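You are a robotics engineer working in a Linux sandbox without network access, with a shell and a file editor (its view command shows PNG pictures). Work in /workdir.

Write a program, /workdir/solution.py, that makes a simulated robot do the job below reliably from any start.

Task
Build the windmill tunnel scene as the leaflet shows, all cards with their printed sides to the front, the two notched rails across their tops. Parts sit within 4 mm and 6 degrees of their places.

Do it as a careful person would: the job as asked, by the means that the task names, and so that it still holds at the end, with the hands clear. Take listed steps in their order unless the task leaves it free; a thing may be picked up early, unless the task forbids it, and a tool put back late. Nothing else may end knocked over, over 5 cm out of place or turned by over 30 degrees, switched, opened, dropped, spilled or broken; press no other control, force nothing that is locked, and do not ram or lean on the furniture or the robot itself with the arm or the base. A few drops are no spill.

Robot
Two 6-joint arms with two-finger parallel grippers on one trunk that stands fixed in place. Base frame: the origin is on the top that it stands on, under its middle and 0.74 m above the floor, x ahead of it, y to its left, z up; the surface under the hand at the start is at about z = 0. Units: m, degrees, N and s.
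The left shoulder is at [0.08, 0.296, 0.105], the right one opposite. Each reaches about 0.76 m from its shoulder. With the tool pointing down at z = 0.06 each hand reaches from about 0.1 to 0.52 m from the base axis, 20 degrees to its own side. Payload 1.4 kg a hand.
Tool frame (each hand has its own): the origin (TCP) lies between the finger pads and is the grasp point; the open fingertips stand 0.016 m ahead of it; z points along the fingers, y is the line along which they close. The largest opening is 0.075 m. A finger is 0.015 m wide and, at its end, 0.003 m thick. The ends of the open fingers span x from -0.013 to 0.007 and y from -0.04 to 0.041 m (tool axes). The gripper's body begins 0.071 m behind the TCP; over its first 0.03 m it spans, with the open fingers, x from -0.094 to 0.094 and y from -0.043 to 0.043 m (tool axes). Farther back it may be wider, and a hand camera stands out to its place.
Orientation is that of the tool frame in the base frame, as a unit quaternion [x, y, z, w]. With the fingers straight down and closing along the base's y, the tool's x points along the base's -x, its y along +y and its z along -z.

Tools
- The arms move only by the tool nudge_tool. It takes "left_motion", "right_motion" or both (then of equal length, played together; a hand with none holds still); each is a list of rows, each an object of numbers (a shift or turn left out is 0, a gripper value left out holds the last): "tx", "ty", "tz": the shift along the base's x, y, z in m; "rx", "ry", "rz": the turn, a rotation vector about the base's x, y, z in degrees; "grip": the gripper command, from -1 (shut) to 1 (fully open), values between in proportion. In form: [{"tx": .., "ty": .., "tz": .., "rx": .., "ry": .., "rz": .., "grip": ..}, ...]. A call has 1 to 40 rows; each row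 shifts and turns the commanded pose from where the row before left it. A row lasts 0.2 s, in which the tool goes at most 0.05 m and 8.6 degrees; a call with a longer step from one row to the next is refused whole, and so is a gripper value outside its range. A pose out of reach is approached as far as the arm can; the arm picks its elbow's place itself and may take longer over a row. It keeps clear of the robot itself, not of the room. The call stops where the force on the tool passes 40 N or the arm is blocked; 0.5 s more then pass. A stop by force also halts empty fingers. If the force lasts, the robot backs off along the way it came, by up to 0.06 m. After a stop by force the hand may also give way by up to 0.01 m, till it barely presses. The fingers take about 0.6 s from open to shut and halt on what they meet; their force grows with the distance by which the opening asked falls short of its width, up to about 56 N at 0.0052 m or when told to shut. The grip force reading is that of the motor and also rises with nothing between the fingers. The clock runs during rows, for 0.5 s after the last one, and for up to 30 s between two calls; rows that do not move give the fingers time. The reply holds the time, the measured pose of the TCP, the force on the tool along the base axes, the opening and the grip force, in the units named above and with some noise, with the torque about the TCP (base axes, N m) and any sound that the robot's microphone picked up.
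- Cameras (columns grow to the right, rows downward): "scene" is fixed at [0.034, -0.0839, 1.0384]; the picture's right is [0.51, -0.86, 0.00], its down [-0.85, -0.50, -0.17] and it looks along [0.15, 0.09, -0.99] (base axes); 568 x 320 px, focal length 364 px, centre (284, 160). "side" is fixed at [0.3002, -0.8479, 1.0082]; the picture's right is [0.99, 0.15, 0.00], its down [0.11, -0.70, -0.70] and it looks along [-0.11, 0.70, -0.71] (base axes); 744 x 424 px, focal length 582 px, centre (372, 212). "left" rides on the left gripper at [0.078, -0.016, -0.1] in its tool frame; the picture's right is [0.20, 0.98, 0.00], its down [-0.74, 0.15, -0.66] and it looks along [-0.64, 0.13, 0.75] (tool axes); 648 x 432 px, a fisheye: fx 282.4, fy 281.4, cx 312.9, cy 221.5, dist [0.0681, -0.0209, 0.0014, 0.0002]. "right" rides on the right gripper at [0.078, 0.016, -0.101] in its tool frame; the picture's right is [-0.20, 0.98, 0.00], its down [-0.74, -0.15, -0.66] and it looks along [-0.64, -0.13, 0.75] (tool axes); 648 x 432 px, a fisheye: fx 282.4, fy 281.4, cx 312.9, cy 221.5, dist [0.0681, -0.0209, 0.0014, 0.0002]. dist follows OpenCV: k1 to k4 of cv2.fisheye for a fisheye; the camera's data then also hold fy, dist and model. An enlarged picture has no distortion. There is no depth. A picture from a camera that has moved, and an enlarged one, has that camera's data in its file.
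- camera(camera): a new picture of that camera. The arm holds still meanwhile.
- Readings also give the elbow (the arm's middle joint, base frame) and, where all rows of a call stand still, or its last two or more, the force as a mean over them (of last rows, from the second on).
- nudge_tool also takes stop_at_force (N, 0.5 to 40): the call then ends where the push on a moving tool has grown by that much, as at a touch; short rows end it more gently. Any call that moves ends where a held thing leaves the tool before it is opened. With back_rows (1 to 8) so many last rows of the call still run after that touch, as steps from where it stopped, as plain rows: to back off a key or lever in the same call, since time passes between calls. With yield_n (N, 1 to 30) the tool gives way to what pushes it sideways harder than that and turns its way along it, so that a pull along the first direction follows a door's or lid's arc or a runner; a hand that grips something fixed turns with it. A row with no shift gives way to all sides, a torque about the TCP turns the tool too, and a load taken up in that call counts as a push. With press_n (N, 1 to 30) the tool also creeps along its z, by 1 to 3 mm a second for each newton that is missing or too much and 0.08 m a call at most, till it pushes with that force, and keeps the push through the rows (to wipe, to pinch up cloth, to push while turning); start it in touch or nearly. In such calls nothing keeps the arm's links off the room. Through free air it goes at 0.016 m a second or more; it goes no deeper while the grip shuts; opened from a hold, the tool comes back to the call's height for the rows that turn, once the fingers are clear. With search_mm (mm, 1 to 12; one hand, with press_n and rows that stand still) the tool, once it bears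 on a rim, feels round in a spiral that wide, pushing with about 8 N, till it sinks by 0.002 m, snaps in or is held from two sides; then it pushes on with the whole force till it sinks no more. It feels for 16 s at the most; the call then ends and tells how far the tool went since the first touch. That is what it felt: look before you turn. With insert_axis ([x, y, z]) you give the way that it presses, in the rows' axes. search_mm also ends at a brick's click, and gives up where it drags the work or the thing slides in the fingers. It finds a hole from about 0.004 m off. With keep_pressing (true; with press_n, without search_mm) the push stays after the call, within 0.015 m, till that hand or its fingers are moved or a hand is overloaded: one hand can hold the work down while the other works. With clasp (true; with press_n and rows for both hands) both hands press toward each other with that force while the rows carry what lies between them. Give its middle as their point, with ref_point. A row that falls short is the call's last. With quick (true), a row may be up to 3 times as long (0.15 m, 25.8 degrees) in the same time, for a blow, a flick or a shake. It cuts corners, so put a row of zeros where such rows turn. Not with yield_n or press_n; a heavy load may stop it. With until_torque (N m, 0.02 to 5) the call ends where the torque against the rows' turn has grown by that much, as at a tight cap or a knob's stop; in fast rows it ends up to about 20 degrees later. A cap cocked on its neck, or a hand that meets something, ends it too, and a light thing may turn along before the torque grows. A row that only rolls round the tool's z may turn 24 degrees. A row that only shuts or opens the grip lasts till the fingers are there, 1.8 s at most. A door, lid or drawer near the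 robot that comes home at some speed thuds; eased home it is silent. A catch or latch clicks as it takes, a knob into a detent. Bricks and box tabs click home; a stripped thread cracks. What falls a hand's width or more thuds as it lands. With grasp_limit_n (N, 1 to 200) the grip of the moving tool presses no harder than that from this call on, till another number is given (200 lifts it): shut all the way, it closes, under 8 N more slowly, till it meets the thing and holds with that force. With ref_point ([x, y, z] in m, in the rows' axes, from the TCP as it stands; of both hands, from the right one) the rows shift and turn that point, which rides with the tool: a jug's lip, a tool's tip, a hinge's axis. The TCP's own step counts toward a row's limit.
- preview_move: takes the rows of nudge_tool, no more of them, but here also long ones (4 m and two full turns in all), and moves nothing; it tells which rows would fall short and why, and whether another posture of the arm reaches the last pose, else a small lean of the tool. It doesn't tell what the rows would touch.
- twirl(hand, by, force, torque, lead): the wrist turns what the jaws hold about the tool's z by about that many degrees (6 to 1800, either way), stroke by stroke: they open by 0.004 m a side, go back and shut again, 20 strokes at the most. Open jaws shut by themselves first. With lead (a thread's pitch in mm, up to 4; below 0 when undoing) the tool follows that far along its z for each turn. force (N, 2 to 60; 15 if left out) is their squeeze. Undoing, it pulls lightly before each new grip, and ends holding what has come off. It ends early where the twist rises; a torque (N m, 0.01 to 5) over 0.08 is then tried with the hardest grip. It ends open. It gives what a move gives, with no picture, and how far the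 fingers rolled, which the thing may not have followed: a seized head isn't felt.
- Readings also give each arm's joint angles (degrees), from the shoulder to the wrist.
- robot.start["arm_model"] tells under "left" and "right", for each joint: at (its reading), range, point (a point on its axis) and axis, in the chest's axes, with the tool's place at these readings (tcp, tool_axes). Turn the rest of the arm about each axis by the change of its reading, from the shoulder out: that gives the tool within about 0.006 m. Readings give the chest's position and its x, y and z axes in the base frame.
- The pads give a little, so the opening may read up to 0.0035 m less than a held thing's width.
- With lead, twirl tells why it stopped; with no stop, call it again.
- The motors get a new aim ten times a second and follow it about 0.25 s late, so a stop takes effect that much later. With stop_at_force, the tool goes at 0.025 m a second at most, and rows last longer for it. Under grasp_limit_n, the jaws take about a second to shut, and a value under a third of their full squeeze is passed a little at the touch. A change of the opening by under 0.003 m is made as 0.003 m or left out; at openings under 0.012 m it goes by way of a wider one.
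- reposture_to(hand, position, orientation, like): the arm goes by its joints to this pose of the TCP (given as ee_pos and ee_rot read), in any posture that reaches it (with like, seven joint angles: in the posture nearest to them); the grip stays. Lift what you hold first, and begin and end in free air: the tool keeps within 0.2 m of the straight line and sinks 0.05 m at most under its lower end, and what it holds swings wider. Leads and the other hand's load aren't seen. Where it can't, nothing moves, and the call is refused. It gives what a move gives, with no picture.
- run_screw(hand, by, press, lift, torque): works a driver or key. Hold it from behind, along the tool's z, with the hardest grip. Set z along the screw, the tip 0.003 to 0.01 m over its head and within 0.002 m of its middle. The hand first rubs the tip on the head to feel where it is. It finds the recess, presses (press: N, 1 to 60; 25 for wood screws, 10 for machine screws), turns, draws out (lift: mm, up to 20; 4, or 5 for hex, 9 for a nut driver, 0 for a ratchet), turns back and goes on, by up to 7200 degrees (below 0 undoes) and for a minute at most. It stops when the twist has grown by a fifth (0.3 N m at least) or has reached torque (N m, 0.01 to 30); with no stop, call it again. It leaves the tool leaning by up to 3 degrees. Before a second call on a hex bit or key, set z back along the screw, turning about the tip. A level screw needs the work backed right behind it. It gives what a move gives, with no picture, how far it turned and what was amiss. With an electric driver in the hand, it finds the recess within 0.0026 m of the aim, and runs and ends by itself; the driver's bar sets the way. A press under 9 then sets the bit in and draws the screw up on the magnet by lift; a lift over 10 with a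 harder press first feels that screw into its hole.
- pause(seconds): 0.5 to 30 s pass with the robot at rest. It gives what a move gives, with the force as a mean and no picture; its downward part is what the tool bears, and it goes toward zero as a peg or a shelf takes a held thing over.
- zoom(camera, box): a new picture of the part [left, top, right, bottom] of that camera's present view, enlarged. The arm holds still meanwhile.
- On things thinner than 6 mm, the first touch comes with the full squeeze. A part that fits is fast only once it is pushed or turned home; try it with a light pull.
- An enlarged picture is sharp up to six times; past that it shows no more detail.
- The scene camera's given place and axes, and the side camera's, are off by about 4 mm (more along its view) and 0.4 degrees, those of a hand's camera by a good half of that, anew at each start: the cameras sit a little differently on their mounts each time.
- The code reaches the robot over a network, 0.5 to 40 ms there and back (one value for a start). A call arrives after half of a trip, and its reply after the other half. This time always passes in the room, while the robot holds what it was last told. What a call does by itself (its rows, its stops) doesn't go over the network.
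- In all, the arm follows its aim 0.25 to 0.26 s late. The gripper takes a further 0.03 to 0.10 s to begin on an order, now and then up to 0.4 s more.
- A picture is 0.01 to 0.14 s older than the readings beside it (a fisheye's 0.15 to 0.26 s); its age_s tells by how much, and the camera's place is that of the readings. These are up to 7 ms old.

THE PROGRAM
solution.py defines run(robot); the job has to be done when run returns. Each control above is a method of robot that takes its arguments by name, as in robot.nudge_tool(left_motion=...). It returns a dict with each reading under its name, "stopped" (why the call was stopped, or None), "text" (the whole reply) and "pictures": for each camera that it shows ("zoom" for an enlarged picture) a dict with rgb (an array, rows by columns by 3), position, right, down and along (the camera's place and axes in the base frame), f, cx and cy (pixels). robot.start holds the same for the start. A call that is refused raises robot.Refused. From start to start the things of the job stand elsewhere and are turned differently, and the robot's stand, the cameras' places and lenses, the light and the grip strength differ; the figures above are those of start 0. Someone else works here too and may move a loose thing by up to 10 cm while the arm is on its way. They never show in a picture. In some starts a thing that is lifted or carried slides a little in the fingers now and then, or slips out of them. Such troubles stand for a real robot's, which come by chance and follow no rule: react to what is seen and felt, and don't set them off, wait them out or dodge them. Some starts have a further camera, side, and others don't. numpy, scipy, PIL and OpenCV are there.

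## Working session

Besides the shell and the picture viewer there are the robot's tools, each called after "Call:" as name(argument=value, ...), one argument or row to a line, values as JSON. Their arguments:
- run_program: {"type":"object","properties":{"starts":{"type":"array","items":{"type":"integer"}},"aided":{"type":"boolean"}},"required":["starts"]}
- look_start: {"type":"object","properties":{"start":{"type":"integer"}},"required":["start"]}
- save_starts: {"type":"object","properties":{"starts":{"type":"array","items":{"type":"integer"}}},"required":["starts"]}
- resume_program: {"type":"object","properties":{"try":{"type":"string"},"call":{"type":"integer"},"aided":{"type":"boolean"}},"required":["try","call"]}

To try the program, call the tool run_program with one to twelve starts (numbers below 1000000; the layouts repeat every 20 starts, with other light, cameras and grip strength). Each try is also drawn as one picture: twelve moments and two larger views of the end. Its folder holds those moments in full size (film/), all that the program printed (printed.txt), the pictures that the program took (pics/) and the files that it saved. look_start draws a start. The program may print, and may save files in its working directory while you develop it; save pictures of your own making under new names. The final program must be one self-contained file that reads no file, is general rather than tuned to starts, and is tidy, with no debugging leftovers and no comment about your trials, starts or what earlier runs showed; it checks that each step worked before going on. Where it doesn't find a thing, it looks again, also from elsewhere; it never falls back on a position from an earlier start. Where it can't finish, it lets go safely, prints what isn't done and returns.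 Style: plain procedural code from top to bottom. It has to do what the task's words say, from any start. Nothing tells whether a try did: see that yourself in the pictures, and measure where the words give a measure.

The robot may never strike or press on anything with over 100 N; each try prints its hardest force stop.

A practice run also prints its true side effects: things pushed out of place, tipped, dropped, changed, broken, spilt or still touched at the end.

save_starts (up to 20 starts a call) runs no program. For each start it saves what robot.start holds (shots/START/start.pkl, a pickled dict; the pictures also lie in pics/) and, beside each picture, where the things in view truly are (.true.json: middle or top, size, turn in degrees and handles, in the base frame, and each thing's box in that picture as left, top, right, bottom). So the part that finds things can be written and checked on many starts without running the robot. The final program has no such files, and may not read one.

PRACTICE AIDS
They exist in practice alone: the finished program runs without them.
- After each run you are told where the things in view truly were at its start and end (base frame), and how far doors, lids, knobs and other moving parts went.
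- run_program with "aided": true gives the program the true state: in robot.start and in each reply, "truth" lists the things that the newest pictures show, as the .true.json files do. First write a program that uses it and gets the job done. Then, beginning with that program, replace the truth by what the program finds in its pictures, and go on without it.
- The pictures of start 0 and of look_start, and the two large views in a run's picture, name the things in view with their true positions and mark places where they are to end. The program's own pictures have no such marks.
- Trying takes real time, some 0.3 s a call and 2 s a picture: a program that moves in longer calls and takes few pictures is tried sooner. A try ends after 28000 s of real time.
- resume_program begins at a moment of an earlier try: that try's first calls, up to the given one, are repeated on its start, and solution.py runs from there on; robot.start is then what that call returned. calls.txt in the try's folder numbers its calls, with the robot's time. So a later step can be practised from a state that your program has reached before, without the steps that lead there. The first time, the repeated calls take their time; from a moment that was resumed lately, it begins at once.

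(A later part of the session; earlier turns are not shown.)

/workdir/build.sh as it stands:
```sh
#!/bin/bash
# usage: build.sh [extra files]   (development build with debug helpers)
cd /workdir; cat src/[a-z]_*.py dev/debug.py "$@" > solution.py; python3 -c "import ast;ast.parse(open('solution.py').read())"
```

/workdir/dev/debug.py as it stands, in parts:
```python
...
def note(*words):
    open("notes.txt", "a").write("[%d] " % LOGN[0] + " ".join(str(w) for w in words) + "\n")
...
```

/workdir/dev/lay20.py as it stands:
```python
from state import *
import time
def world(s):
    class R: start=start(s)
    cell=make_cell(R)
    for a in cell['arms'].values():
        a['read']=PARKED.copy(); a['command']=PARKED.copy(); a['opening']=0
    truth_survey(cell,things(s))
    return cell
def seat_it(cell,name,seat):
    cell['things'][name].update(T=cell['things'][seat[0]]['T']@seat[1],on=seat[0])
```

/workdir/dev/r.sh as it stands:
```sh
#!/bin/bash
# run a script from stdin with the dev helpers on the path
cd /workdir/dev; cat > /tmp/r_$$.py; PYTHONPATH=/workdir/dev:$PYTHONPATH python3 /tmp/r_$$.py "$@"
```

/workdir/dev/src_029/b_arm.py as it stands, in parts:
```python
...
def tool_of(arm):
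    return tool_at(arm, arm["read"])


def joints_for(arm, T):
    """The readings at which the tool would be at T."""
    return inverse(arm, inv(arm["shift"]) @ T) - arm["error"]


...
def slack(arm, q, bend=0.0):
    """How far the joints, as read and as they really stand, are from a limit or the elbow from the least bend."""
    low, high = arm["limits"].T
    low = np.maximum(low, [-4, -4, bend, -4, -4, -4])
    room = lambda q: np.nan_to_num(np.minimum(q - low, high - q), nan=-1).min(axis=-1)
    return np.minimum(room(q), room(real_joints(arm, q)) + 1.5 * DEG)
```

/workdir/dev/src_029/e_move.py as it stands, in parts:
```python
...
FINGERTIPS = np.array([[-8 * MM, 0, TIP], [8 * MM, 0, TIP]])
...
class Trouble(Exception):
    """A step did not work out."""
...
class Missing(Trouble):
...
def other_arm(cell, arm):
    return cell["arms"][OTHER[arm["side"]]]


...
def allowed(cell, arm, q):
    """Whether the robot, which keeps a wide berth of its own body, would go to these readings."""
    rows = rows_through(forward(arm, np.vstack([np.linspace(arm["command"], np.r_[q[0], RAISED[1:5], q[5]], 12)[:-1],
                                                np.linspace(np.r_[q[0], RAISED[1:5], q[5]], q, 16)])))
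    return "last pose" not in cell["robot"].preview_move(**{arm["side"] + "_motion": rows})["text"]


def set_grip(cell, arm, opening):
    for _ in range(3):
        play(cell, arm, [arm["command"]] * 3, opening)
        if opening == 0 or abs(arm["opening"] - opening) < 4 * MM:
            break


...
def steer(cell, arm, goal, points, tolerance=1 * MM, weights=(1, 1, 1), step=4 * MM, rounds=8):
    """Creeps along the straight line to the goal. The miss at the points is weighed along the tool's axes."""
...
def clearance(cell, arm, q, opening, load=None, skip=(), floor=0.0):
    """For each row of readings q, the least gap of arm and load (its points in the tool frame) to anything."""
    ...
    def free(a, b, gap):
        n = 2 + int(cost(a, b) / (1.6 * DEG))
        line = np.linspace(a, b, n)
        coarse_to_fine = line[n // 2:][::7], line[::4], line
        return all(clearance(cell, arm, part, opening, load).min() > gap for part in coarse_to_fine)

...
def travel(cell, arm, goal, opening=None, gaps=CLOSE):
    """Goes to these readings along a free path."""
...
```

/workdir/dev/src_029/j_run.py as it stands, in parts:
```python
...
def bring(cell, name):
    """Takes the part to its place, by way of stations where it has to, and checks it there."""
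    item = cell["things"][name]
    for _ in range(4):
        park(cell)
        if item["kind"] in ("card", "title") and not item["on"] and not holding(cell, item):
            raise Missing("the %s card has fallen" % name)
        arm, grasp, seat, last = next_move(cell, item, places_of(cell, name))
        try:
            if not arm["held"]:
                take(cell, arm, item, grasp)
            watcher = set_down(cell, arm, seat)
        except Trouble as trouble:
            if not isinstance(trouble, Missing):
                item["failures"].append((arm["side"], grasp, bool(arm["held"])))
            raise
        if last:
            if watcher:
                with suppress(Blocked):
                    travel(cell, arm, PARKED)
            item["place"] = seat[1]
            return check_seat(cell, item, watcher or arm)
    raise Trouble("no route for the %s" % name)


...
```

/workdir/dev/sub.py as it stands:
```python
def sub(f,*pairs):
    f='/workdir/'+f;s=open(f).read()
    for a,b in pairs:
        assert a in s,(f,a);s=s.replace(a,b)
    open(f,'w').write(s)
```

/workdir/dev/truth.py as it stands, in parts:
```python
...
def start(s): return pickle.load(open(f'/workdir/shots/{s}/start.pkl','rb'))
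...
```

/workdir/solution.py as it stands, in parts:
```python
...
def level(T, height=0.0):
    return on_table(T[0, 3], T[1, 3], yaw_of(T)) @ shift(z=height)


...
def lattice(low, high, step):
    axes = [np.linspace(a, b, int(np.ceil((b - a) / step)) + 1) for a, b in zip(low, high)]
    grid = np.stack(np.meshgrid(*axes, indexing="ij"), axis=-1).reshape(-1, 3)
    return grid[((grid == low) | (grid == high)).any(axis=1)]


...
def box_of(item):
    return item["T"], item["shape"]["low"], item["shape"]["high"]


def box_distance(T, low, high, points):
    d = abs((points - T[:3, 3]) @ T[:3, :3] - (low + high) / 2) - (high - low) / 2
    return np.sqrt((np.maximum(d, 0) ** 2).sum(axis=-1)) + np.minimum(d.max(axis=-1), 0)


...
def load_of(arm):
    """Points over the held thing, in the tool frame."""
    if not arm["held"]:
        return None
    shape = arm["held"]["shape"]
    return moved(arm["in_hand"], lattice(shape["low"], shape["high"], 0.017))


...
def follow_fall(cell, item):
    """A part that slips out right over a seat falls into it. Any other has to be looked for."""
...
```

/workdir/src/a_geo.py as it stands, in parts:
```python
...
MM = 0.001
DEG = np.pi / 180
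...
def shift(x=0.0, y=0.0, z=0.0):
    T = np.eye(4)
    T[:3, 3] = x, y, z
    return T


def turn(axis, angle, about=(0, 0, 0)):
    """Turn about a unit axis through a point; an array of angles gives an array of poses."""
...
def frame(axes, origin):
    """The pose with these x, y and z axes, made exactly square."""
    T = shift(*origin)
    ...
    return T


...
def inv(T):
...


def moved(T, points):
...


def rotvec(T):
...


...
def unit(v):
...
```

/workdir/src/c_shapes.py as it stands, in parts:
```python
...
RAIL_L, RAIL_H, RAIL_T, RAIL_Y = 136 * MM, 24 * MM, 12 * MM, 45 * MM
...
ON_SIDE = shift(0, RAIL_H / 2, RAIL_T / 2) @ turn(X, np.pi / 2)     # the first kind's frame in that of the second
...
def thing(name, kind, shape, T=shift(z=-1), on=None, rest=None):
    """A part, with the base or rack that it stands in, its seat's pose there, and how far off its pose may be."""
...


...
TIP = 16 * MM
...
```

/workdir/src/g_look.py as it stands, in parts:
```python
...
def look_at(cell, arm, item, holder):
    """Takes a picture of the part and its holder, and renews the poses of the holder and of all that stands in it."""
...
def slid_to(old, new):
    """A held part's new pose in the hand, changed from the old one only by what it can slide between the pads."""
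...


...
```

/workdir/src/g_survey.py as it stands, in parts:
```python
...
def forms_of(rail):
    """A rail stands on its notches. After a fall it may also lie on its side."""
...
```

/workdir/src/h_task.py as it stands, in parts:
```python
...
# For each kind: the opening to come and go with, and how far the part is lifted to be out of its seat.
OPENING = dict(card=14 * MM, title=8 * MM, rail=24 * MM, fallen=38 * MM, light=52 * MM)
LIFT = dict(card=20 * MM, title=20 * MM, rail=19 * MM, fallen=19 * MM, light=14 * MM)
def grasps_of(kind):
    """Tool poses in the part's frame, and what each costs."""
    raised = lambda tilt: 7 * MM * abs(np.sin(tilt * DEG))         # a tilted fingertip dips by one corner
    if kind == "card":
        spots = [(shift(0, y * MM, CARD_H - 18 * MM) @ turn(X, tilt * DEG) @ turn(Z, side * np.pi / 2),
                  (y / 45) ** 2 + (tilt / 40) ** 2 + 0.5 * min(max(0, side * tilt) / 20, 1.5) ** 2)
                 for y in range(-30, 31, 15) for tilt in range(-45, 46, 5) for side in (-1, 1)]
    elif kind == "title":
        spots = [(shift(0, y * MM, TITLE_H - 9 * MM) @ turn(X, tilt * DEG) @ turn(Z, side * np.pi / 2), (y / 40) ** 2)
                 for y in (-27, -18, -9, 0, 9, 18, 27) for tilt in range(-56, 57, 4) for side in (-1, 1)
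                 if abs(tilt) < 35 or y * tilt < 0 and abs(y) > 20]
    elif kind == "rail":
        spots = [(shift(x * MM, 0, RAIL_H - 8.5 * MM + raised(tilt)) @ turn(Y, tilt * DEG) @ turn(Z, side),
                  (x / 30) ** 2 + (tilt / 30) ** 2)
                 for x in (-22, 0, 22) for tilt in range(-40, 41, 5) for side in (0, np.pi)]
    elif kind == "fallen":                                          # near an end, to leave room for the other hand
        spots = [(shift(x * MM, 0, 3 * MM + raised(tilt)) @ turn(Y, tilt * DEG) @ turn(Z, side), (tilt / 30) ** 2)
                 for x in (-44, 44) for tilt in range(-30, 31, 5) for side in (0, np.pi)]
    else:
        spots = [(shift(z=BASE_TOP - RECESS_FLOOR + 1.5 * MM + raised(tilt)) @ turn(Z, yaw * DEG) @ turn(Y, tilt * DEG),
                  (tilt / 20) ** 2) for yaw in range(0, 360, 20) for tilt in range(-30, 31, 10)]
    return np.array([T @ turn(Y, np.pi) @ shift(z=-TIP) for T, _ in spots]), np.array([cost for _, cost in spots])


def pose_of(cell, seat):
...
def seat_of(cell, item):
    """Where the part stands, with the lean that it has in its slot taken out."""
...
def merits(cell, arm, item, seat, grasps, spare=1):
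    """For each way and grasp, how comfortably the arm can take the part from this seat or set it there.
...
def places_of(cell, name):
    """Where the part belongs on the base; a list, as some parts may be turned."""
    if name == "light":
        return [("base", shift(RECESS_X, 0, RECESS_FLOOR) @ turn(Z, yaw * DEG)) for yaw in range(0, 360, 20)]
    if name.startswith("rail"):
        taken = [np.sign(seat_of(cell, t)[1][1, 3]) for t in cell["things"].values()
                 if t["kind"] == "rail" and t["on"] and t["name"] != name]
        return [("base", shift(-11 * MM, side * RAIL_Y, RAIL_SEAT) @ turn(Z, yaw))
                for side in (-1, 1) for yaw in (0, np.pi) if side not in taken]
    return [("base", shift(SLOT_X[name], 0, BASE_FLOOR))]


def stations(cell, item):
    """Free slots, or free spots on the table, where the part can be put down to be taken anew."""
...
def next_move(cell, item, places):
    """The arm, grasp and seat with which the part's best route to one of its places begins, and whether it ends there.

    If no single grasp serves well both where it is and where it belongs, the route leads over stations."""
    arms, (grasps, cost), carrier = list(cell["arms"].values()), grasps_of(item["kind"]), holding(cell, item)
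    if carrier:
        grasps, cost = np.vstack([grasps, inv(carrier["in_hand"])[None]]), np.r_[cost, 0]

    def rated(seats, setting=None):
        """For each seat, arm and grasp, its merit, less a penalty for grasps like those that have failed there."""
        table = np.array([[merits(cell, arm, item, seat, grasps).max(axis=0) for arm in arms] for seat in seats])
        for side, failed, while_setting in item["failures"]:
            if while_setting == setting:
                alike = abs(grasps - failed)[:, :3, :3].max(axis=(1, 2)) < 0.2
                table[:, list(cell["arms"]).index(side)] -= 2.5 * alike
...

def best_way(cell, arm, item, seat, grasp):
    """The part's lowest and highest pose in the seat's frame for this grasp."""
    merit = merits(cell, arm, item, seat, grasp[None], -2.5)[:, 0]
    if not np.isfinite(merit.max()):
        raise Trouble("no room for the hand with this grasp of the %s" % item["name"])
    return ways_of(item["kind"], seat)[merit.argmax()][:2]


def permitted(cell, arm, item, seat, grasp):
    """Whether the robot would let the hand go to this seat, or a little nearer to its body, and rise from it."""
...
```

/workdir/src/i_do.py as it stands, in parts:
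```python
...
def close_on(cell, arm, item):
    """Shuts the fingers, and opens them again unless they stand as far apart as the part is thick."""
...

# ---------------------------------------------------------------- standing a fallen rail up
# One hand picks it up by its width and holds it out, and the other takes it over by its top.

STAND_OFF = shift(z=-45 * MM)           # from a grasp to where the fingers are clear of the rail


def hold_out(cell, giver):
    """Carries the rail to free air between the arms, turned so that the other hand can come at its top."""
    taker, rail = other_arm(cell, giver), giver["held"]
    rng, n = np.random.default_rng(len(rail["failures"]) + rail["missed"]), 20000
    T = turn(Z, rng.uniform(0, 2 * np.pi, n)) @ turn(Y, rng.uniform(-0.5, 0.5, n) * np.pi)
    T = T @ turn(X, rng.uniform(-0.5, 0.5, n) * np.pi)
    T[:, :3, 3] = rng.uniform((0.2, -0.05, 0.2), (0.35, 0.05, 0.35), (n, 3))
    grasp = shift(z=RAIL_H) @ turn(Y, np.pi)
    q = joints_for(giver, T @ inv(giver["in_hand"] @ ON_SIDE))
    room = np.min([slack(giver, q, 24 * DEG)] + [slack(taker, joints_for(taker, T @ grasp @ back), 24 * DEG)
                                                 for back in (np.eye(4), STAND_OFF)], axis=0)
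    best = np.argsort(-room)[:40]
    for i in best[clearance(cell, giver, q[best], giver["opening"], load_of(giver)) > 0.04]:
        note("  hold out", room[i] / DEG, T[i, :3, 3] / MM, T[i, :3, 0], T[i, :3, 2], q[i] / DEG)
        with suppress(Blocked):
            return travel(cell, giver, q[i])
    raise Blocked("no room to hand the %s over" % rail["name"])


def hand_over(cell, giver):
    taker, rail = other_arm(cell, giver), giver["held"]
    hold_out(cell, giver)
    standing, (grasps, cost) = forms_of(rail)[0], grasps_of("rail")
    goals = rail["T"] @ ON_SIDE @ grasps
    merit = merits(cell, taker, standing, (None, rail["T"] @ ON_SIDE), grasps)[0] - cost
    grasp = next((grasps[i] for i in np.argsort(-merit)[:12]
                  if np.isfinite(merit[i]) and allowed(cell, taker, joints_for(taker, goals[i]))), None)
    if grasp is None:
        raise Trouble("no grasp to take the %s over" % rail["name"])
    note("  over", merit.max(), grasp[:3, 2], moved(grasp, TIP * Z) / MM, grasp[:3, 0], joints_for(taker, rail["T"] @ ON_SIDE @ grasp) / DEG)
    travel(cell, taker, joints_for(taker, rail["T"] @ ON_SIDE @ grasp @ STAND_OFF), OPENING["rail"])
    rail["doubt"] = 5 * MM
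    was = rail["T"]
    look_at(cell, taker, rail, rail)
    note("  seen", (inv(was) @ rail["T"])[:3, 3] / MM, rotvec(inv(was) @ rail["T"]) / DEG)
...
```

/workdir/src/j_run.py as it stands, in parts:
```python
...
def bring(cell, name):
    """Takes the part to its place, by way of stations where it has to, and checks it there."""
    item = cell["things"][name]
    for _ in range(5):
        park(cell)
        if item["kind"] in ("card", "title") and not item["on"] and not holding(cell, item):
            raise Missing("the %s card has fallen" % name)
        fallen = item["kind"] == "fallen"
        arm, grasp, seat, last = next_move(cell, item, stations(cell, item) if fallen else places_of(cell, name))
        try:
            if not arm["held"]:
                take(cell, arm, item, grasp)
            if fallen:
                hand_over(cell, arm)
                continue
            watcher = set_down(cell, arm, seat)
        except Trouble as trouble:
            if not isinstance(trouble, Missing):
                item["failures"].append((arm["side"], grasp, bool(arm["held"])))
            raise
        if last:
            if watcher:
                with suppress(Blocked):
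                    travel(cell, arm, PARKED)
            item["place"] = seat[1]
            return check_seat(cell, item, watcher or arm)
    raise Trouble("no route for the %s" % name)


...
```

```bash
cd /workdir/dev; python3 t71.py 11 45 2 62 | awk '!s[$0]++' | cut -c1-200 | head -40
```

```text
== rail 1 left merit -4.1 0.0 None [250. 300.] [-0.3  0.  -0.9] [-44.    0.    5.4]
  hold out 59.59516906612321 [349.5  48.4 262.5] [0.4 0.1 0.9] [-0.6 -0.6  0.4] [ 32.1 -18.3 114.3  26.2  65.5  14.4]
== rail 1 left merit -3.6 0.0 None [250. 300.] [-0.3  0.  -0.9] [-44.    0.    5.4]
  hold out 60.99314744981998 [347.8  35.5 339.7] [0.2 0.1 1. ] [-0.8 -0.6  0.2] [ 34.9 -18.9 104.6  27.   67.8   5. ]
== rail 1 left merit -4.2 -3.1 None [250. 300.] [-0.3  0.  -0.9] [-44.    0.    5.4]
  hold out 59.395204521298396 [330.9   6.3 318.8] [0.1 0.2 1. ] [-0.8 -0.6  0.2] [ 42.7 -21.2 115.   13.9  75.1   7.8]
  hold out 58.817375497286626 [329.5  35.6 340.9] [0.2 0.1 1. ] [-0.6 -0.8  0.2] [ 47.2 -22.  105.3  29.2  92.4  15.4]
  hold out 58.169438129150784 [319.9  23.8 344.7] [0.1 0.1 1. ] [-0.6 -0.8  0.2] [ 55.7 -22.3 108.1  23.7 107.   15.7]
  hold out 57.93203280834777 [287.7  31.4 286.1] [0.2 0.3 0.9] [-0.3 -0.9  0.3] [ 64.4 -24.5 116.   27.4 119.7  37.5]
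  hold out 57.84441539471193 [293.   44.7 316.7] [0.2 0.1 1. ] [-0.7 -0.6  0.2] [ 46.2 -29.4 113.5  30.2  83.2   9. ]
11 [ 84.3 165.9] -85 rL [no grasp to take the rail 1 over] FAILED 8s
== rail 1 left merit -3.4 0.0 None [150. 150.] [-0.3  0.  -1. ] [-44.    0.    4.8]
  hold out 58.453446140098514 [337.3  34.3 323.8] [0.1 0.1 1. ] [-0.4 -0.9  0.1] [ 56.5 -20.4 110.   23.2 116.2  17. ]
== rail 1 left merit -3.6 0.0 None [150. 150.] [-0.3  0.  -1. ] [-44.    0.    4.8]
  hold out 63.49921295781587 [347.8  35.5 339.7] [0.2 0.1 1. ] [-0.8 -0.6  0.2] [ 35.  -22.5 111.5  18.3  68.4   7. ]
== rail 1 left merit -4.2 -3.1 None [150. 150.] [-0.3  0.  -1. ] [-44.    0.    4.8]
  hold out 59.51652533191242 [334.6  -4.  276.6] [ 0.4 -0.   0.9] [-0.8 -0.5  0.3] [ 39.3 -14.8 111.4  22.3  64.9   6.5]
  hold out 62.60402163169505 [329.5  35.6 340.9] [0.2 0.1 1. ] [-0.6 -0.8  0.2] [ 48.3 -25.4 111.7  21.4  94.8  15.5]
  hold out 58.17982285021481 [319.9  23.8 344.7] [0.1 0.1 1. ] [-0.6 -0.8  0.2] [ 56.9 -25.3 114.5  15.3 109.4  14.5]
  hold out 57.3244024571449 [330.2  23.2 268.4] [0.4 0.1 0.9] [-0.4 -0.9  0.3] [ 54.6 -18.4 113.2  26.  107.5  29.3]
  hold out 58.965366101055245 [320.   38.9 282.6] [0.4 0.1 0.9] [-0.5 -0.8  0.3] [ 49.5 -23.6 113.8  29.   96.1  21.6]
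45 [185.8 281.3] -66 rL [no grasp to take the rail 1 over] FAILED 9s
== rail 1 left merit -2.2 0.0 None [200. 150.] [ 0.1  0.  -1. ] [-44.    0.    3.6]
== rail 1 left merit -3.6 0.0 None [200. 150.] [ 0.1 -0.  -1. ] [-44.   -0.    3.6]
  hold out 13.311185403107828 [291.5  49.9 201.8] [1.  0.2 0.1] [ 0.1 -0.8  0.5] [  63.4  -19.8  111.3   54.7   92.1 -104.7]
  over -0.3823234791563734 [ 0.  0. -1.] [ 0.   0.  15.5] [-1.  0. -0.] [32.8 10.1 91.8 45.5 39.  32.8]
== rail 1 right merit -2.7 -2.2 None [150. -75.] [-0.  0. -1.] [-0.   0.  15.5]
== rail 1 left merit -1.2 0.0 base [-11.  45.] [-0.3  0.  -1. ] [ 0.   0.  17.3]
2 [174.9 283.9] 140 rL [no room to hand the rail 1 over] rL 8s
== rail 2 left merit -2.1 0.0 None [200.  75.] [ 0.  0. -1.] [-44.   0.   3.]
  hold out 59.98539926869169 [322.4  40.  335.2] [ 0.3 -0.2  0.9] [-0.8 -0.6  0.2] [ 40.1 -28.  111.9  26.6  76.7   4.4]
  over -2.3025776297292424 [-0.3  0.  -0.9] [22.   0.  17.9] [-0.9  0.   0.3] [51.  -5.  74.  48.5 93.9 24.6]
== rail 2 right merit -2.1 0.0 base [-11.  45.] [-0.3  0.  -0.9] [22.   0.  17.9]
62 [296.7 299.8] -76 rL [no grasp for the rail 2] FAILED 2s
```

```bash
cd /workdir; dev/r.sh <<'EOF'
from lay20 import *
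np.set_printoptions(precision=1,suppress=True,linewidth=200)
cell=world(2);giver,taker=cell['arms']['left'],cell['arms']['right']
rng=np.random.default_rng(0);n=100000
T=np.tile(np.eye(4),(n,1,1));T[:,:3,:3]=Rotation.random(n,rng).as_matrix();T[:,:3,3]=rng.uniform((.2,-.12,.2),(.4,.12,.4),(n,3))
rt=np.max([np.min([slack(taker,joints_for(taker,T@shift(z=RAIL_H)@turn(Z,s)@turn(Y,np.pi)@b),24*DEG) for b in (np.eye(4),STAND_OFF)],axis=0) for s in (0,np.pi)],axis=0)
for side in (0,np.pi):
  for tilt in (-30,0,30):
    G=shift(44*MM,0,3*MM)@turn(Y,tilt*DEG)@turn(Z,side)@turn(Y,np.pi)@shift(z=-TIP)
    q=joints_for(giver,T@inv(ON_SIDE)@G);room=np.minimum(rt,slack(giver,q,24*DEG))
    print(side,tilt,[(room>k*DEG).sum() for k in (10,20,30,40)])
    for i in np.argsort(-room)[:3]: print('   ',round(room[i]/DEG),T[i,:3,3]*1000,T[i,:3,0],T[i,:3,2],q[i]/DEG,clearance(cell,giver,q[i],.024))
EOF
```

```text
0 -30 [np.int64(2403), np.int64(1519), np.int64(819), np.int64(335)]
    66 [373.1  90.5 331.8] [ 0.5 -0.3  0.8] [-0.6 -0.8  0.1] [ 30.7 -21.  103.   16.2  81.4   6. ] [0.1]
    64 [391.3  13.7 344.9] [ 0.4 -0.4  0.8] [-0.8 -0.6  0.1] [34.6 -9.4 95.5  8.1 71.   5.7] [0.1]
    64 [335.9  37.5 358.6] [ 0.6 -0.2  0.8] [-0.6 -0.8  0.2] [ 47.  -19.1  97.   18.4  99.5  10.9] [0.1]
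0 0 [np.int64(2166), np.int64(1396), np.int64(736), np.int64(286)]
    64 [399.4  26.7 369.9] [0.  0.2 1. ] [-0.7 -0.7  0.2] [ 33.5 -19.2 106.9  -5.4  79.3  12.6] [0.1]
    64 [395.2   5.8 368.4] [0.  0.1 1. ] [-0.8 -0.6  0.1] [ 36.  -15.6 101.5  -0.6  75.5   5.2] [0.1]
    62 [364.6  23.5 385.6] [-0.   0.3  1. ] [-0.8 -0.6  0.1] [ 33.7 -25.2 112.7 -11.2  71.9  11.4] [0.1]
0 30 [np.int64(1869), np.int64(1171), np.int64(589), np.int64(210)]
    63 [365.8  11.5 387.9] [-0.3  0.5  0.8] [-0.7 -0.7  0.1] [ 40.2 -24.8 104.3   5.6  83.8   8.6] [0.1]
    62 [386.5 -22.7 269.7] [-0.   0.5  0.9] [-0.7 -0.7  0.4] [ 38.8 -15.8 113.1   0.3  81.7  20.3] [0.1]
    61 [386.6   4.6 369.4] [-0.2  0.5  0.9] [-0.8 -0.5  0.1] [ 30.  -16.7  98.    8.7  62.7   8.2] [0.1]
3.141592653589793 -30 [np.int64(35), np.int64(1), np.int64(0), np.int64(0)]
    23 [208.6  -4.1 210.7] [0.9 0.4 0.4] [ 0.  -0.7  0.7] [ 88.5 -11.1 123.5  25.3 150.4 -89.8] [-0.]
    19 [213.4  49.6 226.4] [ 1.   0.1 -0.3] [ 0.2 -0.7  0.6] [ 62.  -25.6 114.6  50.1  93.3 -99. ] [0.1]
    19 [207.6 -26.4 219.1] [0.8 0.3 0.5] [-0.1 -0.8  0.6] [ 90.5  -4.6 121.3  17.3 159.  -99.3] [-0.1]
3.141592653589793 0 [np.int64(37), np.int64(3), np.int64(0), np.int64(0)]
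    22 [256.7  35.  228.6] [0.4 0.5 0.8] [ 0.1 -0.9  0.5] [ 82.4 -13.7 117.2  41.7 152.7 -95.5] [-0.]
    22 [204.6  -9.3 288.6] [0.4 0.4 0.8] [-0.1 -0.9  0.5] [ 93.7  -8.1 100.3  54.8 156.4 -92.3] [-0.]
    21 [201.5  98.  218.5] [0.6 0.3 0.8] [-0.1 -0.9  0.4] [ 91.4 -33.7 125.2  58.5 144.3 -96.7] [0.]
3.141592653589793 30 [np.int64(32), np.int64(9), np.int64(0), np.int64(0)]
    27 [219.4   8.2 219.6] [0.1 0.7 0.7] [-0.  -0.7  0.7] [ 92.7 -22.4 124.2  35.2 147.8 -90.7] [-0.]
    25 [233.9  47.2 239. ] [-0.   0.4  0.9] [-0.1 -0.9  0.4] [ 91.7 -17.6 113.6  59.3 152.7 -92.8] [-0.]
    24 [285.8  18.1 231.9] [-0.1  0.4  0.9] [ 0.2 -0.9  0.4] [ 81.7   0.6  99.1  62.4 154.3 -83.7] [-0.]
```

```bash
cd /workdir; dev/r.sh <<'EOF'
from lay20 import *
np.set_printoptions(precision=0,suppress=True,linewidth=200)
cell=world(2);giver,taker=cell['arms']['left'],cell['arms']['right']
del cell['room']['leaflet']
cell['things']={'b':thing('b','base',dict(low=np.array([.12,-.3,0]),high=np.array([.5,.45,.135])),np.eye(4))}
G=np.array([shift(x*MM,0,3*MM)@turn(Y,tilt*DEG)@turn(Y,np.pi)@shift(z=-TIP) for x in (-44,44) for tilt in (-30,0,30)])
H=np.array([shift(x*MM,0,15*MM)@turn(Z,s)@turn(Y,np.pi)@shift(z=-TIP)@b for x in (-44,44) for s in (np.pi,) for b in (np.eye(4),STAND_OFF)])
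for x in (.3,.35,.4):
  for z in (.3,.35,.4):
    for lean in (0,20):
      F=shift(x,0,z)@turn(Y,lean*DEG)@frame([Z,unit(X+Y),unit(Y-X)],(0,0,0))
      q=joints_for(giver,F@G);p=joints_for(taker,F@ON_SIDE@H)
      print(x,z,lean,slack(giver,q,24*DEG)/DEG,clearance(cell,giver,q,.038)/MM,slack(taker,p,24*DEG)/DEG,clearance(cell,taker,p,.024)/MM,q[4]/DEG)
EOF
```

```text
0.3 0.3 0 [-10.  32.  56.  23.  53.  36.] [-37.  14.  60.  60.  60.  60.] [-62. -62. -62. -62.] [14. 14. 60. 60.] [ 57. -32. 122.  -0. 102.  -0.]
0.3 0.3 20 [18. 47. 36. 37. 65. 12.] [-6. 56. 60. 60. 60. 60.] [-43. -42. -45. -44.] [44. 55. 60. 60.] [ 49. -23. 104.  23.  92.  15.]
0.3 0.35 0 [11. 44. 45. 34. 60. 22.] [13. 60. 60. 60. 60. 60.] [-62. -62. -62. -62.] [60. 60. 60. 60.] [ 57. -28. 109.  10. 102.  -0.]
0.3 0.35 20 [ 27.  59.  24.  48.  55. -57.] [44. 60. 60. 60. 60. 60.] [-43. -42. -45. -44.] [60. 60. 60. 60.] [ 49. -17.  88.  33.  92.  15.]
0.3 0.4 0 [ 27.  56.  33.  46.  65. -57.] [60. 60. 60. 60. 60. 60.] [-62. -62. -62. -62.] [60. 60. 60. 60.] [ 57. -23.  93.  20. 102.  -0.]
0.3 0.4 20 [ 39.  60.   7.  60.  42. -57.] [60. 60. 60. 60. 60. 60.] [-43. -42. -45. -44.] [60. 60. 60. 60.] [ 49. -10.  68.  46.  92.  15.]
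0.35 0.3 0 [-9. 36. 58. 20. 56. 38.] [-37.  14.  60.  60.  60.  60.] [-62. -62. -62. -62.] [14. 14. 60. 60.] [ 47. -25. 119.  -4.  92.  -0.]
0.35 0.3 20 [22. 51. 36. 41. 68.  6.] [-6. 56. 60. 60. 60. 60.] [-46. -46. -48. -48.] [44. 55. 60. 60.] [ 41. -15.  99.  20.  84.  13.]
0.35 0.35 0 [ 8. 47. 47. 34. 66. 22.] [13. 60. 60. 60. 60. 60.] [-62. -62. -62. -62.] [60. 60. 60. 60.] [ 47. -22. 105.   7.  92.  -0.]
0.35 0.35 20 [ 31.  64.  22.  52.  56. -57.] [44. 60. 60. 60. 60. 60.] [-46. -46. -48. -48.] [60. 60. 60. 60.] [ 41. -10.  83.  32.  84.  13.]
0.35 0.4 0 [ 24.  59.  34.  45.  66. -60.] [60. 60. 60. 60. 60. 60.] [-62. -62. -62. -62.] [60. 60. 60. 60.] [ 47. -17.  90.  17.  92.  -0.]
0.35 0.4 20 [ 42.  63.   0.  65.  38. -57.] [60. 60. 60. 60. 60. 60.] [-46. -46. -48. -48.] [60. 60. 60. 60.] [41. -3. 62. 45. 84. 13.]
0.4 0.3 0 [-9. 42. 59. 18. 61. 37.] [-37.  14.  60.  60.  60.  60.] [-62. -62. -62. -62.] [14. 14. 60. 60.] [ 39. -17. 114.  -7.  84.   0.]
0.4 0.3 20 [ 28.  57.  34.  47.  69. -58.] [-6. 56. 60. 60. 60. 60.] [-48. -49. -49. -50.] [44. 55. 60. 60.] [34. -7. 93. 19. 78. 11.]
0.4 0.35 0 [ 7. 52. 48. 31. 74.  7.] [13. 60. 60. 60. 60. 60.] [-62. -62. -62. -62.] [60. 60. 60. 60.] [ 39. -14. 100.   4.  84.   0.]
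0.4 0.35 20 [ 37.  69.  19.  58.  52. -58.] [44. 60. 60. 60. 60. 60.] [-48. -49. -49. -50.] [60. 60. 60. 60.] [34. -2. 76. 31. 78. 11.]
0.4 0.4 0 [ 21.  64.  34.  42.  61. -58.] [60. 60. 60. 60. 60. 60.] [-62. -62. -62. -62.] [60. 60. 60. 60.] [ 39. -10.  85.  15.  84.   0.]
0.4 0.4 20 [ 47.  65. -57.  70.  29. -58.] [60. 60. 60. 60. 60. 60.] [-48. -49. -49. -50.] [60. 60. 60. 60.] [34.  6. 53. 45. 78. 11.]
```

```bash
cd /workdir; dev/r.sh <<'EOF'
import os; os.chdir('/workdir')
from sub import sub
sub('src/h_task.py',
('''    elif kind == "fallen":                                          # near an end, to leave room for the other hand
        spots = [(shift(x * MM, 0, 3 * MM + raised(tilt)) @ turn(Y, tilt * DEG) @ turn(Z, side), (tilt / 30) ** 2)
                 for x in (-44, 44) for tilt in range(-30, 31, 5) for side in (0, np.pi)]
''','''    elif kind == "fallen":                                          # these leave its other half to the other hand
        spots = [(turn(Z, side) @ shift(x * MM, 0, 3 * MM + raised(tilt)) @ turn(Y, tilt * DEG), (tilt / 30) ** 2)
                 for x in (-44, 22, 44) for tilt in range(-30, 31, 5) for side in (0, np.pi) if x > 0 or tilt <= 0]
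'''),
('''    """Where the part belongs on the base; a list, as some parts may be turned."""
''','''    """Where the part belongs on the base; a list, as some parts may be turned.

    A fallen rail first has to get to the other hand: high between the arms, on end, its top toward that hand."""
    if cell["things"][name]["kind"] == "fallen":
        return [(None, shift(0.33, 0, 0.32) @ turn(Y, 15 * DEG) @ frame([s * Z, unit(X + s * Y), unit(s * Y - X)], 0 * Z))
                for s in (-1, 1)]
'''))
s=open('src/h_task.py').read()
a,b=s.index('    if carrier:\n        source ='),s.index('def best_way')
s=s[:a]+'''    def best_move(least):
        while (total := source + table + onward[:, None, None]).max() > least:
            s, a, g = np.unravel_index(total.argmax(), total.shape)
            note("==", item["name"], arms[a]["side"], "merit %.1f %.1f" % (total.max(), onward[s]), seats[s][0], seats[s][1][:2, 3] / MM, grasps[g][:3, 2], moved(grasps[g], TIP * Z) / MM)
            if not carrier and not permitted(cell, arms[a], item, seat_of(cell, item), grasps[g]):
                source[a, g] = -np.inf
            elif not permitted(cell, arms[a], item, seats[s], grasps[g]):
                table[s, a, g] = -np.inf
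            else:
                return arms[a], grasps[g], seats[s], s < len(places)

    if carrier:
        source = np.array([[-np.inf] * (len(grasps) - 1) + [0 if arm is carrier else -np.inf] for arm in arms])
    else:
        source = rated([seat_of(cell, item)], False)[0]
    seats, table, onward = list(places), rated(places, True), np.zeros(len(places))
    if move := best_move(-4.5):
        return move
    if free := stations(cell, item):
        seats, table, onward = seats + free, np.vstack([table, rated(free)]), np.r_[onward, [-np.inf] * len(free)]
        for _ in range(2):
            best = (table + onward[:, None, None]).max(axis=0)
            onward = np.maximum(onward, (table + best).max(axis=(1, 2)) - 1)
    if move := best_move(-np.inf):
        return move
    raise Trouble("no grasp for the %s" % item["name"])


'''+s[b:]
open('src/h_task.py','w').write(s)
s=open('src/i_do.py').read()
a=s.index('# ---------------------------------------------------------------- standing a fallen')
s=s[:a]+'''# ---------------------------------------------------------------- standing a fallen rail up
# One hand picks it up by its width and holds it out, and the other takes it over by its top.

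STAND_OFF = shift(z=-45 * MM)           # from a grasp to where the fingers are clear of the rail


def second_grasp(cell, taker, rail):
    """How the free hand can best take the rail that the other holds out, by the half that is free."""
    T, (grasps, cost) = rail["T"] @ ON_SIDE, grasps_of("rail")
    held_at = moved(inv(other_arm(cell, taker)["in_hand"]), TIP * Z)[0]
    grasps = shift(-np.sign(held_at) * 22 * MM) @ grasps
    merit = merits(cell, taker, forms_of(rail)[0], (None, T), grasps)[0] - cost
    for i in np.argsort(-merit)[:12]:
        note("  over", merit[i], grasps[i][:3, 2], moved(grasps[i], TIP * Z) / MM, grasps[i][:3, 0], joints_for(taker, T @ grasps[i]) / DEG)
        if np.isfinite(merit[i]) and allowed(cell, taker, joints_for(taker, T @ grasps[i])):
            return grasps[i]
    raise Trouble("no grasp to take the %s over" % rail["name"])


def hand_over(cell, giver, seat):
    taker, rail = other_arm(cell, giver), giver["held"]
    travel(cell, giver, joints_for(giver, pose_of(cell, seat) @ inv(giver["in_hand"])))
    grasp, standing = second_grasp(cell, taker, rail), forms_of(rail)[0]
    travel(cell, taker, joints_for(taker, rail["T"] @ ON_SIDE @ grasp @ STAND_OFF), OPENING["rail"])
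    rail["doubt"] = 5 * MM
    was = rail["T"]
    look_at(cell, taker, rail, rail)
    note("  seen", (inv(was) @ rail["T"])[:3, 3] / MM, rotvec(inv(was) @ rail["T"]) / DEG)
    giver["in_hand"], goal = inv(tool_of(giver)) @ rail["T"], rail["T"] @ ON_SIDE @ grasp
    there = all(steer(cell, taker, goal @ shift(z=-back), FINGERTIPS, 1.2 * MM) < 3.5 * MM for back in (14 * MM, 0))
    if not (there and close_on(cell, taker, standing)):
        steer(cell, taker, goal @ STAND_OFF, FINGERTIPS, 3 * MM, step=8 * MM, rounds=2)
        raise Trouble("the fingers don't get round the %s" % rail["name"])
    in_hand = slid_to(inv(grasp), inv(tool_of(taker)) @ rail["T"] @ ON_SIDE)
    rail.update(kind="rail", shape=standing["shape"], failures=[])
    taker.update(held=rail, in_hand=in_hand, as_taken=in_hand)
    giver["held"] = None
    set_grip(cell, giver, OPENING["fallen"])
    steer(cell, giver, tool_of(giver) @ STAND_OFF, FINGERTIPS, 3 * MM, step=8 * MM, rounds=2)
'''
open('src/i_do.py','w').write(s)
sub('src/j_run.py',
('''        fallen = item["kind"] == "fallen"
        arm, grasp, seat, last = next_move(cell, item, stations(cell, item) if fallen else places_of(cell, name))
''','''        arm, grasp, seat, last = next_move(cell, item, places_of(cell, name))
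'''),
('''            if fallen:
                hand_over(cell, arm)
''','''            if last and item["kind"] == "fallen":
                hand_over(cell, arm, seat)
'''))
EOF
cd dev; (python3 t71.py $(seq 0 2 78) > /tmp/a.txt &  python3 t71.py $(seq 1 2 79) > /tmp/b.txt; wait); cat /tmp/a.txt /tmp/b.txt | sort -n | awk '{ if ($0 ~ /FAILED|\[[a-z]|nowatch/) print; else n++ } END {print n, "clean"}';  cat /tmp/a.txt /tmp/b.txt | grep -o "\(r[LR] \)\+" | sort | uniq -c
```

```text
3 [152.9 263.9] -81 [no grasp for the rail 1] FAILED 7s
71 [138.3 221.2] 95 [no grasp for the rail 2] FAILED 6s
78 clean
      2 rL 
     68 rL rL 
      4 rL rL rL 
      2 rL rR 
      1 rR 
      1 rR rR 
```

```bash
cd /workdir/dev; sed 's/^    LOG.clear();t0.*/    print(seed,sorted((round(box_distance(*box_of(t),pts).min()*1000),n) for n,t in T.items() if t is not r)[:2]);continue/' t71.py > t72.py; python3 t72.py 3 71 | cut -c1-200
```

```text
3 [(9, 'base'), (20, 'cream')]
71 [(4, 'rail 1'), (80, 'base')]
```

```bash
cd /workdir; sed -i 's/fallen=38 \* MM/fallen=34 * MM/' src/h_task.py; cat > dev/inject.py <<'EOF'

# DEBUG: lets the rails go on purpose
_take = take; DROPPED = set(); WHICH = ("rail 1", "rail 2")
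def take(cell, arm, item, grasp):
    _take(cell, arm, item, grasp)
    if item["name"] not in WHICH or item["name"] in DROPPED or item["upset"] and item["name"] == "rail 1": return
    DROPPED.add(item["name"])
    rng = np.random.default_rng(int(abs(cell["robot"].start["pictures"]["scene"]["position"][0]) * 1e6) + len(DROPPED))
    here, other = level(item["T"]), cell["things"]["rail 2"]
    options = []
    prop = item["name"] == "rail 1" and rng.random() < 0.6
    for _ in range(300):
        roll = rng.choice([-1, 1]) * 38 * DEG
        if prop:
            T = level(other["T"]) @ shift(rng.uniform(-0.04, 0.04)) @ turn(Z, rng.choice([-1, 1]) * rng.uniform(50, 130) * DEG) @ shift(rng.choice([-1, 1]) * rng.uniform(0.035, 0.055), 0, 0.03)
            T = T @ turn(X, roll * (len(options) % 2 == 0 and cell["robot"].start["pictures"]["scene"]["f"] * 10 % 2 < 0.6))
        else:
            T = shift(*rng.uniform(-0.025, 0.025, 2)) @ here @ turn(Z, rng.uniform(-0.4, 0.4)) @ shift(z=0.012) @ turn(X, roll)
        q = joints_for(arm, T @ inv(arm["in_hand"]))
        pts = moved(T, lattice(item["shape"]["low"] - (0, .02, 0), item["shape"]["high"] + (0, .02, 0), 0.01))
        if slack(arm, q) > 5 * DEG and clearance(cell, arm, q, 0.05, load_of(arm), floor=-0.005)[0] > 0.004 and \
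           all(box_distance(*box_of(t), pts).min() > 0.005 for t in cell["things"].values() if t is not item and not (prop and t is other)) and allowed(cell, arm, q):
            options.append((q, T)); break
    if not options: return note("INJECT none")
    q, T = options[0]
    note("INJECT", item["name"], "prop" if prop else "roll", T[:3, 3] / MM, T[:3, 2])
    up = joints_for(arm, shift(z=0.03) @ T @ inv(arm["in_hand"]))
    with suppress(Trouble):
        travel(cell, arm, up)
        steer(cell, arm, T @ inv(arm["in_hand"]), FINGERTIPS, 3 * MM, step=8 * MM, rounds=2)
    arm["held"] = None
    set_grip(cell, arm, 0.04)
    steer(cell, arm, tool_of(arm) @ shift(z=-0.04), FINGERTIPS, 3 * MM, step=8 * MM, rounds=2)
    follow_fall(cell, item)
    raise Trouble("the %s was let go for the test" % item["name"])
EOF
./build.sh dev/inject.py
```

```text
(no output)
```

Call:
run_program(
  starts=[124,64,1,7],
  aided=true,
)

```text
start 124: the program ran to its end; ended at 1115 s after 820 calls; force stops 0; side effects: none; picture: runs/034_start124/film.png
truly, at the start (base frame, m): slotted base middle [0.321, 0.136, 0.012], turned -83.0 degrees; cream arch card middle [0.434, 0.36, 0.063], turned -93.0 degrees; pink tulip card middle [0.361, -0.087, 0.063], turned -86.0 degrees; yellow fence card middle [0.363, 0.364, 0.063], turned -93.0 degrees; green tree card middle [0.397, -0.084, 0.063], turned -86.0 degrees; red windmill card middle [0.325, -0.09, 0.063], turned -86.0 degrees; blue sky card middle [0.399, 0.362, 0.063], turned -93.0 degrees; white title card middle [0.288, -0.092, 0.023], turned -86.0 degrees; battery tea light middle [0.133, 0.023, 0.018], turned 49.0 degrees; notched top rail middle [0.145, 0.288, 0.012], turned -17.0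 degrees; notched top rail middle [0.24, 0.323, 0.012], turned 35.0 degrees; spacing stick middle [0.36, -0.295, 0.007], turned 0.0 degrees; spacing stick middle [0.36, -0.24, 0.007], turned 0.0 degrees; letter d block middle [0.365, -0.367, 0.012], turned -90.0 degrees; letter t block middle [0.44, -0.367, 0.012], turned -90.0 degrees; letter n block middle [0.29, -0.367, 0.012], turned -90.0 degrees
truly, at the end (base frame, m): slotted base middle [0.321, 0.136, 0.012], turned -83.0 degrees; cream arch card middle [0.255, 0.128, 0.066], turned -83.0 degrees; pink tulip card middle [0.277, 0.131, 0.066], turned -83.0 degrees; yellow fence card middle [0.299, 0.134, 0.066], turned -83.0 degrees; green tree card middle [0.321, 0.136, 0.066], turned -83.0 degrees; red windmill card middle [0.343, 0.139, 0.066], turned -83.0 degrees; blue sky card middle [0.365, 0.142, 0.066], turned -83.0 degrees; white title card middle [0.227, 0.124, 0.026], turned -83.0 degrees; battery tea light middle [0.401, 0.146, 0.033], turned -143.0 degrees; notched top rail middle [0.316, 0.091, 0.121], turned 98.0 degrees; notched top rail middle [0.304, 0.18, 0.121], turned 98.0 degrees; red clamp bar middle [0.238, -0.58, 0.005], turned -90.0 degrees; thumb nut middle [0.227, -0.43, 0.006], turned 90.0 degrees; brad tin middle [0.305, 0.705, 0.008], turned -80.0 degrees; letter e block middle [0.29, -0.435, 0.012], turned -90.0 degrees; fern stamp middle [0.305, 0.79, 0.009], turned -96.0 degrees
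Setback: the rail 1 was let go for the test
The scene is built.

start 64: the program ran to its end; ended at 1286 s after 969 calls; force stops 0; side effects: none; picture: runs/034_start64/film.png
truly, at the start (base frame, m): slotted base middle [0.321, 0.136, 0.012], turned -83.0 degrees; cream arch card middle [0.434, 0.36, 0.063], turned -93.0 degrees; pink tulip card middle [0.361, -0.087, 0.063], turned -86.0 degrees; yellow fence card middle [0.363, 0.364, 0.063], turned -93.0 degrees; green tree card middle [0.397, -0.084, 0.063], turned -86.0 degrees; red windmill card middle [0.325, -0.09, 0.063], turned -86.0 degrees; blue sky card middle [0.399, 0.362, 0.063], turned -93.0 degrees; white title card middle [0.288, -0.092, 0.023], turned -86.0 degrees; battery tea light middle [0.133, 0.023, 0.018], turned 49.0 degrees; notched top rail middle [0.145, 0.288, 0.012], turned -17.0 degrees; notched top rail middle [0.24, 0.323, 0.012], turned 35.0 degrees; spacing stick middle [0.36, -0.295, 0.007], turned 0.0 degrees; spacing stick middle [0.36, -0.24, 0.007], turned 0.0 degrees; letter d block middle [0.365, -0.367, 0.012], turned -90.0 degrees; letter t block middle [0.44, -0.367, 0.012], turned -90.0 degrees; letter n block middle [0.29, -0.367, 0.012], turned -90.0 degrees
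truly, at the end (base frame, m): slotted base middle [0.321, 0.136, 0.012], turned -83.0 degrees; cream arch card middle [0.256, 0.128, 0.066], turned -83.0 degrees; pink tulip card middle [0.277, 0.13, 0.066], turned -83.0 degrees; yellow fence card middle [0.299, 0.133, 0.066], turned -83.0 degrees; green tree card middle [0.321, 0.136, 0.066], turned -83.0 degrees; red windmill card middle [0.343, 0.139, 0.066], turned -83.0 degrees; blue sky card middle [0.365, 0.141, 0.066], turned -83.0 degrees; white title card middle [0.227, 0.123, 0.026], turned -83.0 degrees; battery tea light middle [0.402, 0.146, 0.033], turned -143.0 degrees; notched top rail middle [0.316, 0.09, 0.121], turned -82.0 degrees; notched top rail middle [0.304, 0.179, 0.121], turned 97.0 degrees; red clamp bar middle [0.238, -0.58, 0.005], turned -90.0 degrees; thumb nut middle [0.227, -0.43, 0.006], turned 90.0 degrees; brad tin middle [0.305, 0.705, 0.008], turned -80.0 degrees; letter e block middle [0.29, -0.435, 0.012], turned -90.0 degrees; fern stamp middle [0.305, 0.79, 0.009], turned -96.0 degrees
Setback: the rail 1 was let go for the test
Setback: the rail 2 has slipped out of the hand
The scene is built.

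start 1: the program ran to its end; ended at 1083 s after 834 calls; force stops 0; side effects: none; picture: runs/034_start1/film.png
truly, at the start (base frame, m): slotted base middle [0.325, 0.128, 0.012], turned -94.0 degrees; cream arch card middle [0.416, 0.345, 0.063], turned -107.0 degrees; pink tulip card middle [0.395, -0.088, 0.063], turned -101.0 degrees; yellow fence card middle [0.347, 0.366, 0.063], turned -107.0 degrees; green tree card middle [0.43, -0.095, 0.063], turned -101.0 degrees; red windmill card middle [0.359, -0.081, 0.063], turned -101.0 degrees; blue sky card middle [0.381, 0.356, 0.063], turned -107.0 degrees; white title card middle [0.322, -0.074, 0.023], turned -101.0 degrees; battery tea light middle [0.086, 0.083, 0.018], turned -95.0 degrees; notched top rail middle [0.165, 0.32, 0.012], turned -16.0 degrees; notched top rail middle [0.262, 0.303, 0.012], turned 172.0 degrees; letter t block middle [0.39, -0.367, 0.012], turned -90.0 degrees; spacing stick middle [0.31, -0.295, 0.007], turned 0.0 degrees; spacing stick middle [0.31, -0.24, 0.007], turned 0.0 degrees; letter d block middle [0.315, -0.367, 0.012], turned -90.0 degrees; letter a block middle [0.39, -0.435, 0.012], turned -90.0 degrees
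truly, at the end (base frame, m): slotted base middle [0.325, 0.128, 0.012], turned -94.0 degrees; cream arch card middle [0.259, 0.132, 0.066], turned -94.0 degrees; pink tulip card middle [0.281, 0.131, 0.066], turned -94.0 degrees; yellow fence card middle [0.303, 0.129, 0.066], turned -94.0 degrees; green tree card middle [0.325, 0.128, 0.066], turned -94.0 degrees; red windmill card middle [0.347, 0.127, 0.066], turned -94.0 degrees; blue sky card middle [0.369, 0.125, 0.066], turned -94.0 degrees; white title card middle [0.23, 0.134, 0.026], turned -94.0 degrees; battery tea light middle [0.406, 0.123, 0.033], turned 161.0 degrees; notched top rail middle [0.311, 0.084, 0.121], turned -94.0 degrees; notched top rail middle [0.317, 0.174, 0.121], turned -94.0 degrees; red clamp bar middle [0.188, -0.58, 0.005], turned -90.0 degrees; thumb nut middle [0.177, -0.43, 0.006], turned 90.0 degrees; letter e block middle [0.24, -0.435, 0.012], turned -90.0 degrees; brad tin middle [0.255, 0.705, 0.008], turned -80.0 degrees; letter n block middle [0.24, -0.367, 0.012], turned -90.0 degrees
Setback: the rail 2 was let go for the test
The scene is built.

start 7: the program ran to its end; ended at 1597 s after 1178 calls; force stops 0; side effects: none; picture: runs/034_start7/film.png
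truly, at the start (base frame, m): slotted base middle [0.331, 0.051, 0.012], turned 83.0 degrees; cream arch card middle [0.418, 0.245, 0.063], turned -94.0 degrees; pink tulip card middle [0.369, -0.177, 0.063], turned -112.0 degrees; yellow fence card middle [0.346, 0.25, 0.063], turned -94.0 degrees; green tree card middle [0.403, -0.19, 0.063], turned -112.0 degrees; red windmill card middle [0.336, -0.163, 0.063], turned -112.0 degrees; blue sky card middle [0.382, 0.247, 0.063], turned -94.0 degrees; white title card middle [0.301, -0.149, 0.023], turned -112.0 degrees; battery tea light middle [0.154, 0.115, 0.018], turned 16.0 degrees; notched top rail middle [0.195, 0.232, 0.012], turned -13.0 degrees; notched top rail middle [0.28, 0.223, 0.012], turned 16.0 degrees; card rack middle [0.384, 0.247, 0.01], turned -94.0 degrees; spacing stick middle [0.31, -0.34, 0.007], turned 0.0 degrees; spacing stick middle [0.31, -0.395, 0.007], turned 0.0 degrees; card rack middle [0.351, -0.169, 0.01], turned -112.0 degrees; letter t block middle [0.39, -0.467, 0.012], turned -90.0 degrees
truly, at the end (base frame, m): slotted base middle [0.331, 0.051, 0.012], turned 83.0 degrees; cream arch card middle [0.397, 0.043, 0.066], turned 83.0 degrees; pink tulip card middle [0.375, 0.045, 0.066], turned 83.0 degrees; yellow fence card middle [0.353, 0.048, 0.066], turned 83.0 degrees; green tree card middle [0.331, 0.05, 0.066], turned 83.0 degrees; red windmill card middle [0.31, 0.053, 0.066], turned 83.0 degrees; blue sky card middle [0.288, 0.056, 0.066], turned 83.0 degrees; white title card middle [0.426, 0.039, 0.026], turned 83.0 degrees; battery tea light middle [0.251, 0.061, 0.033], turned -31.0 degrees; notched top rail middle [0.337, 0.005, 0.121], turned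 83.0 degrees; notched top rail middle [0.348, 0.094, 0.121], turned 83.0 degrees; thumb nut middle [0.177, -0.53, 0.006], turned 90.0 degrees; red clamp bar middle [0.188, -0.68, 0.005], turned -90.0 degrees; brad tin middle [0.255, 0.605, 0.008], turned -80.0 degrees; letter e block middle [0.24, -0.535, 0.012], turned -90.0 degrees; fern stamp middle [0.255, 0.69, 0.009], turned -96.0 degrees
Setback: the rail 1 was let go for the test
Setback: the rail 2 was let go for the test
The scene is built.
```

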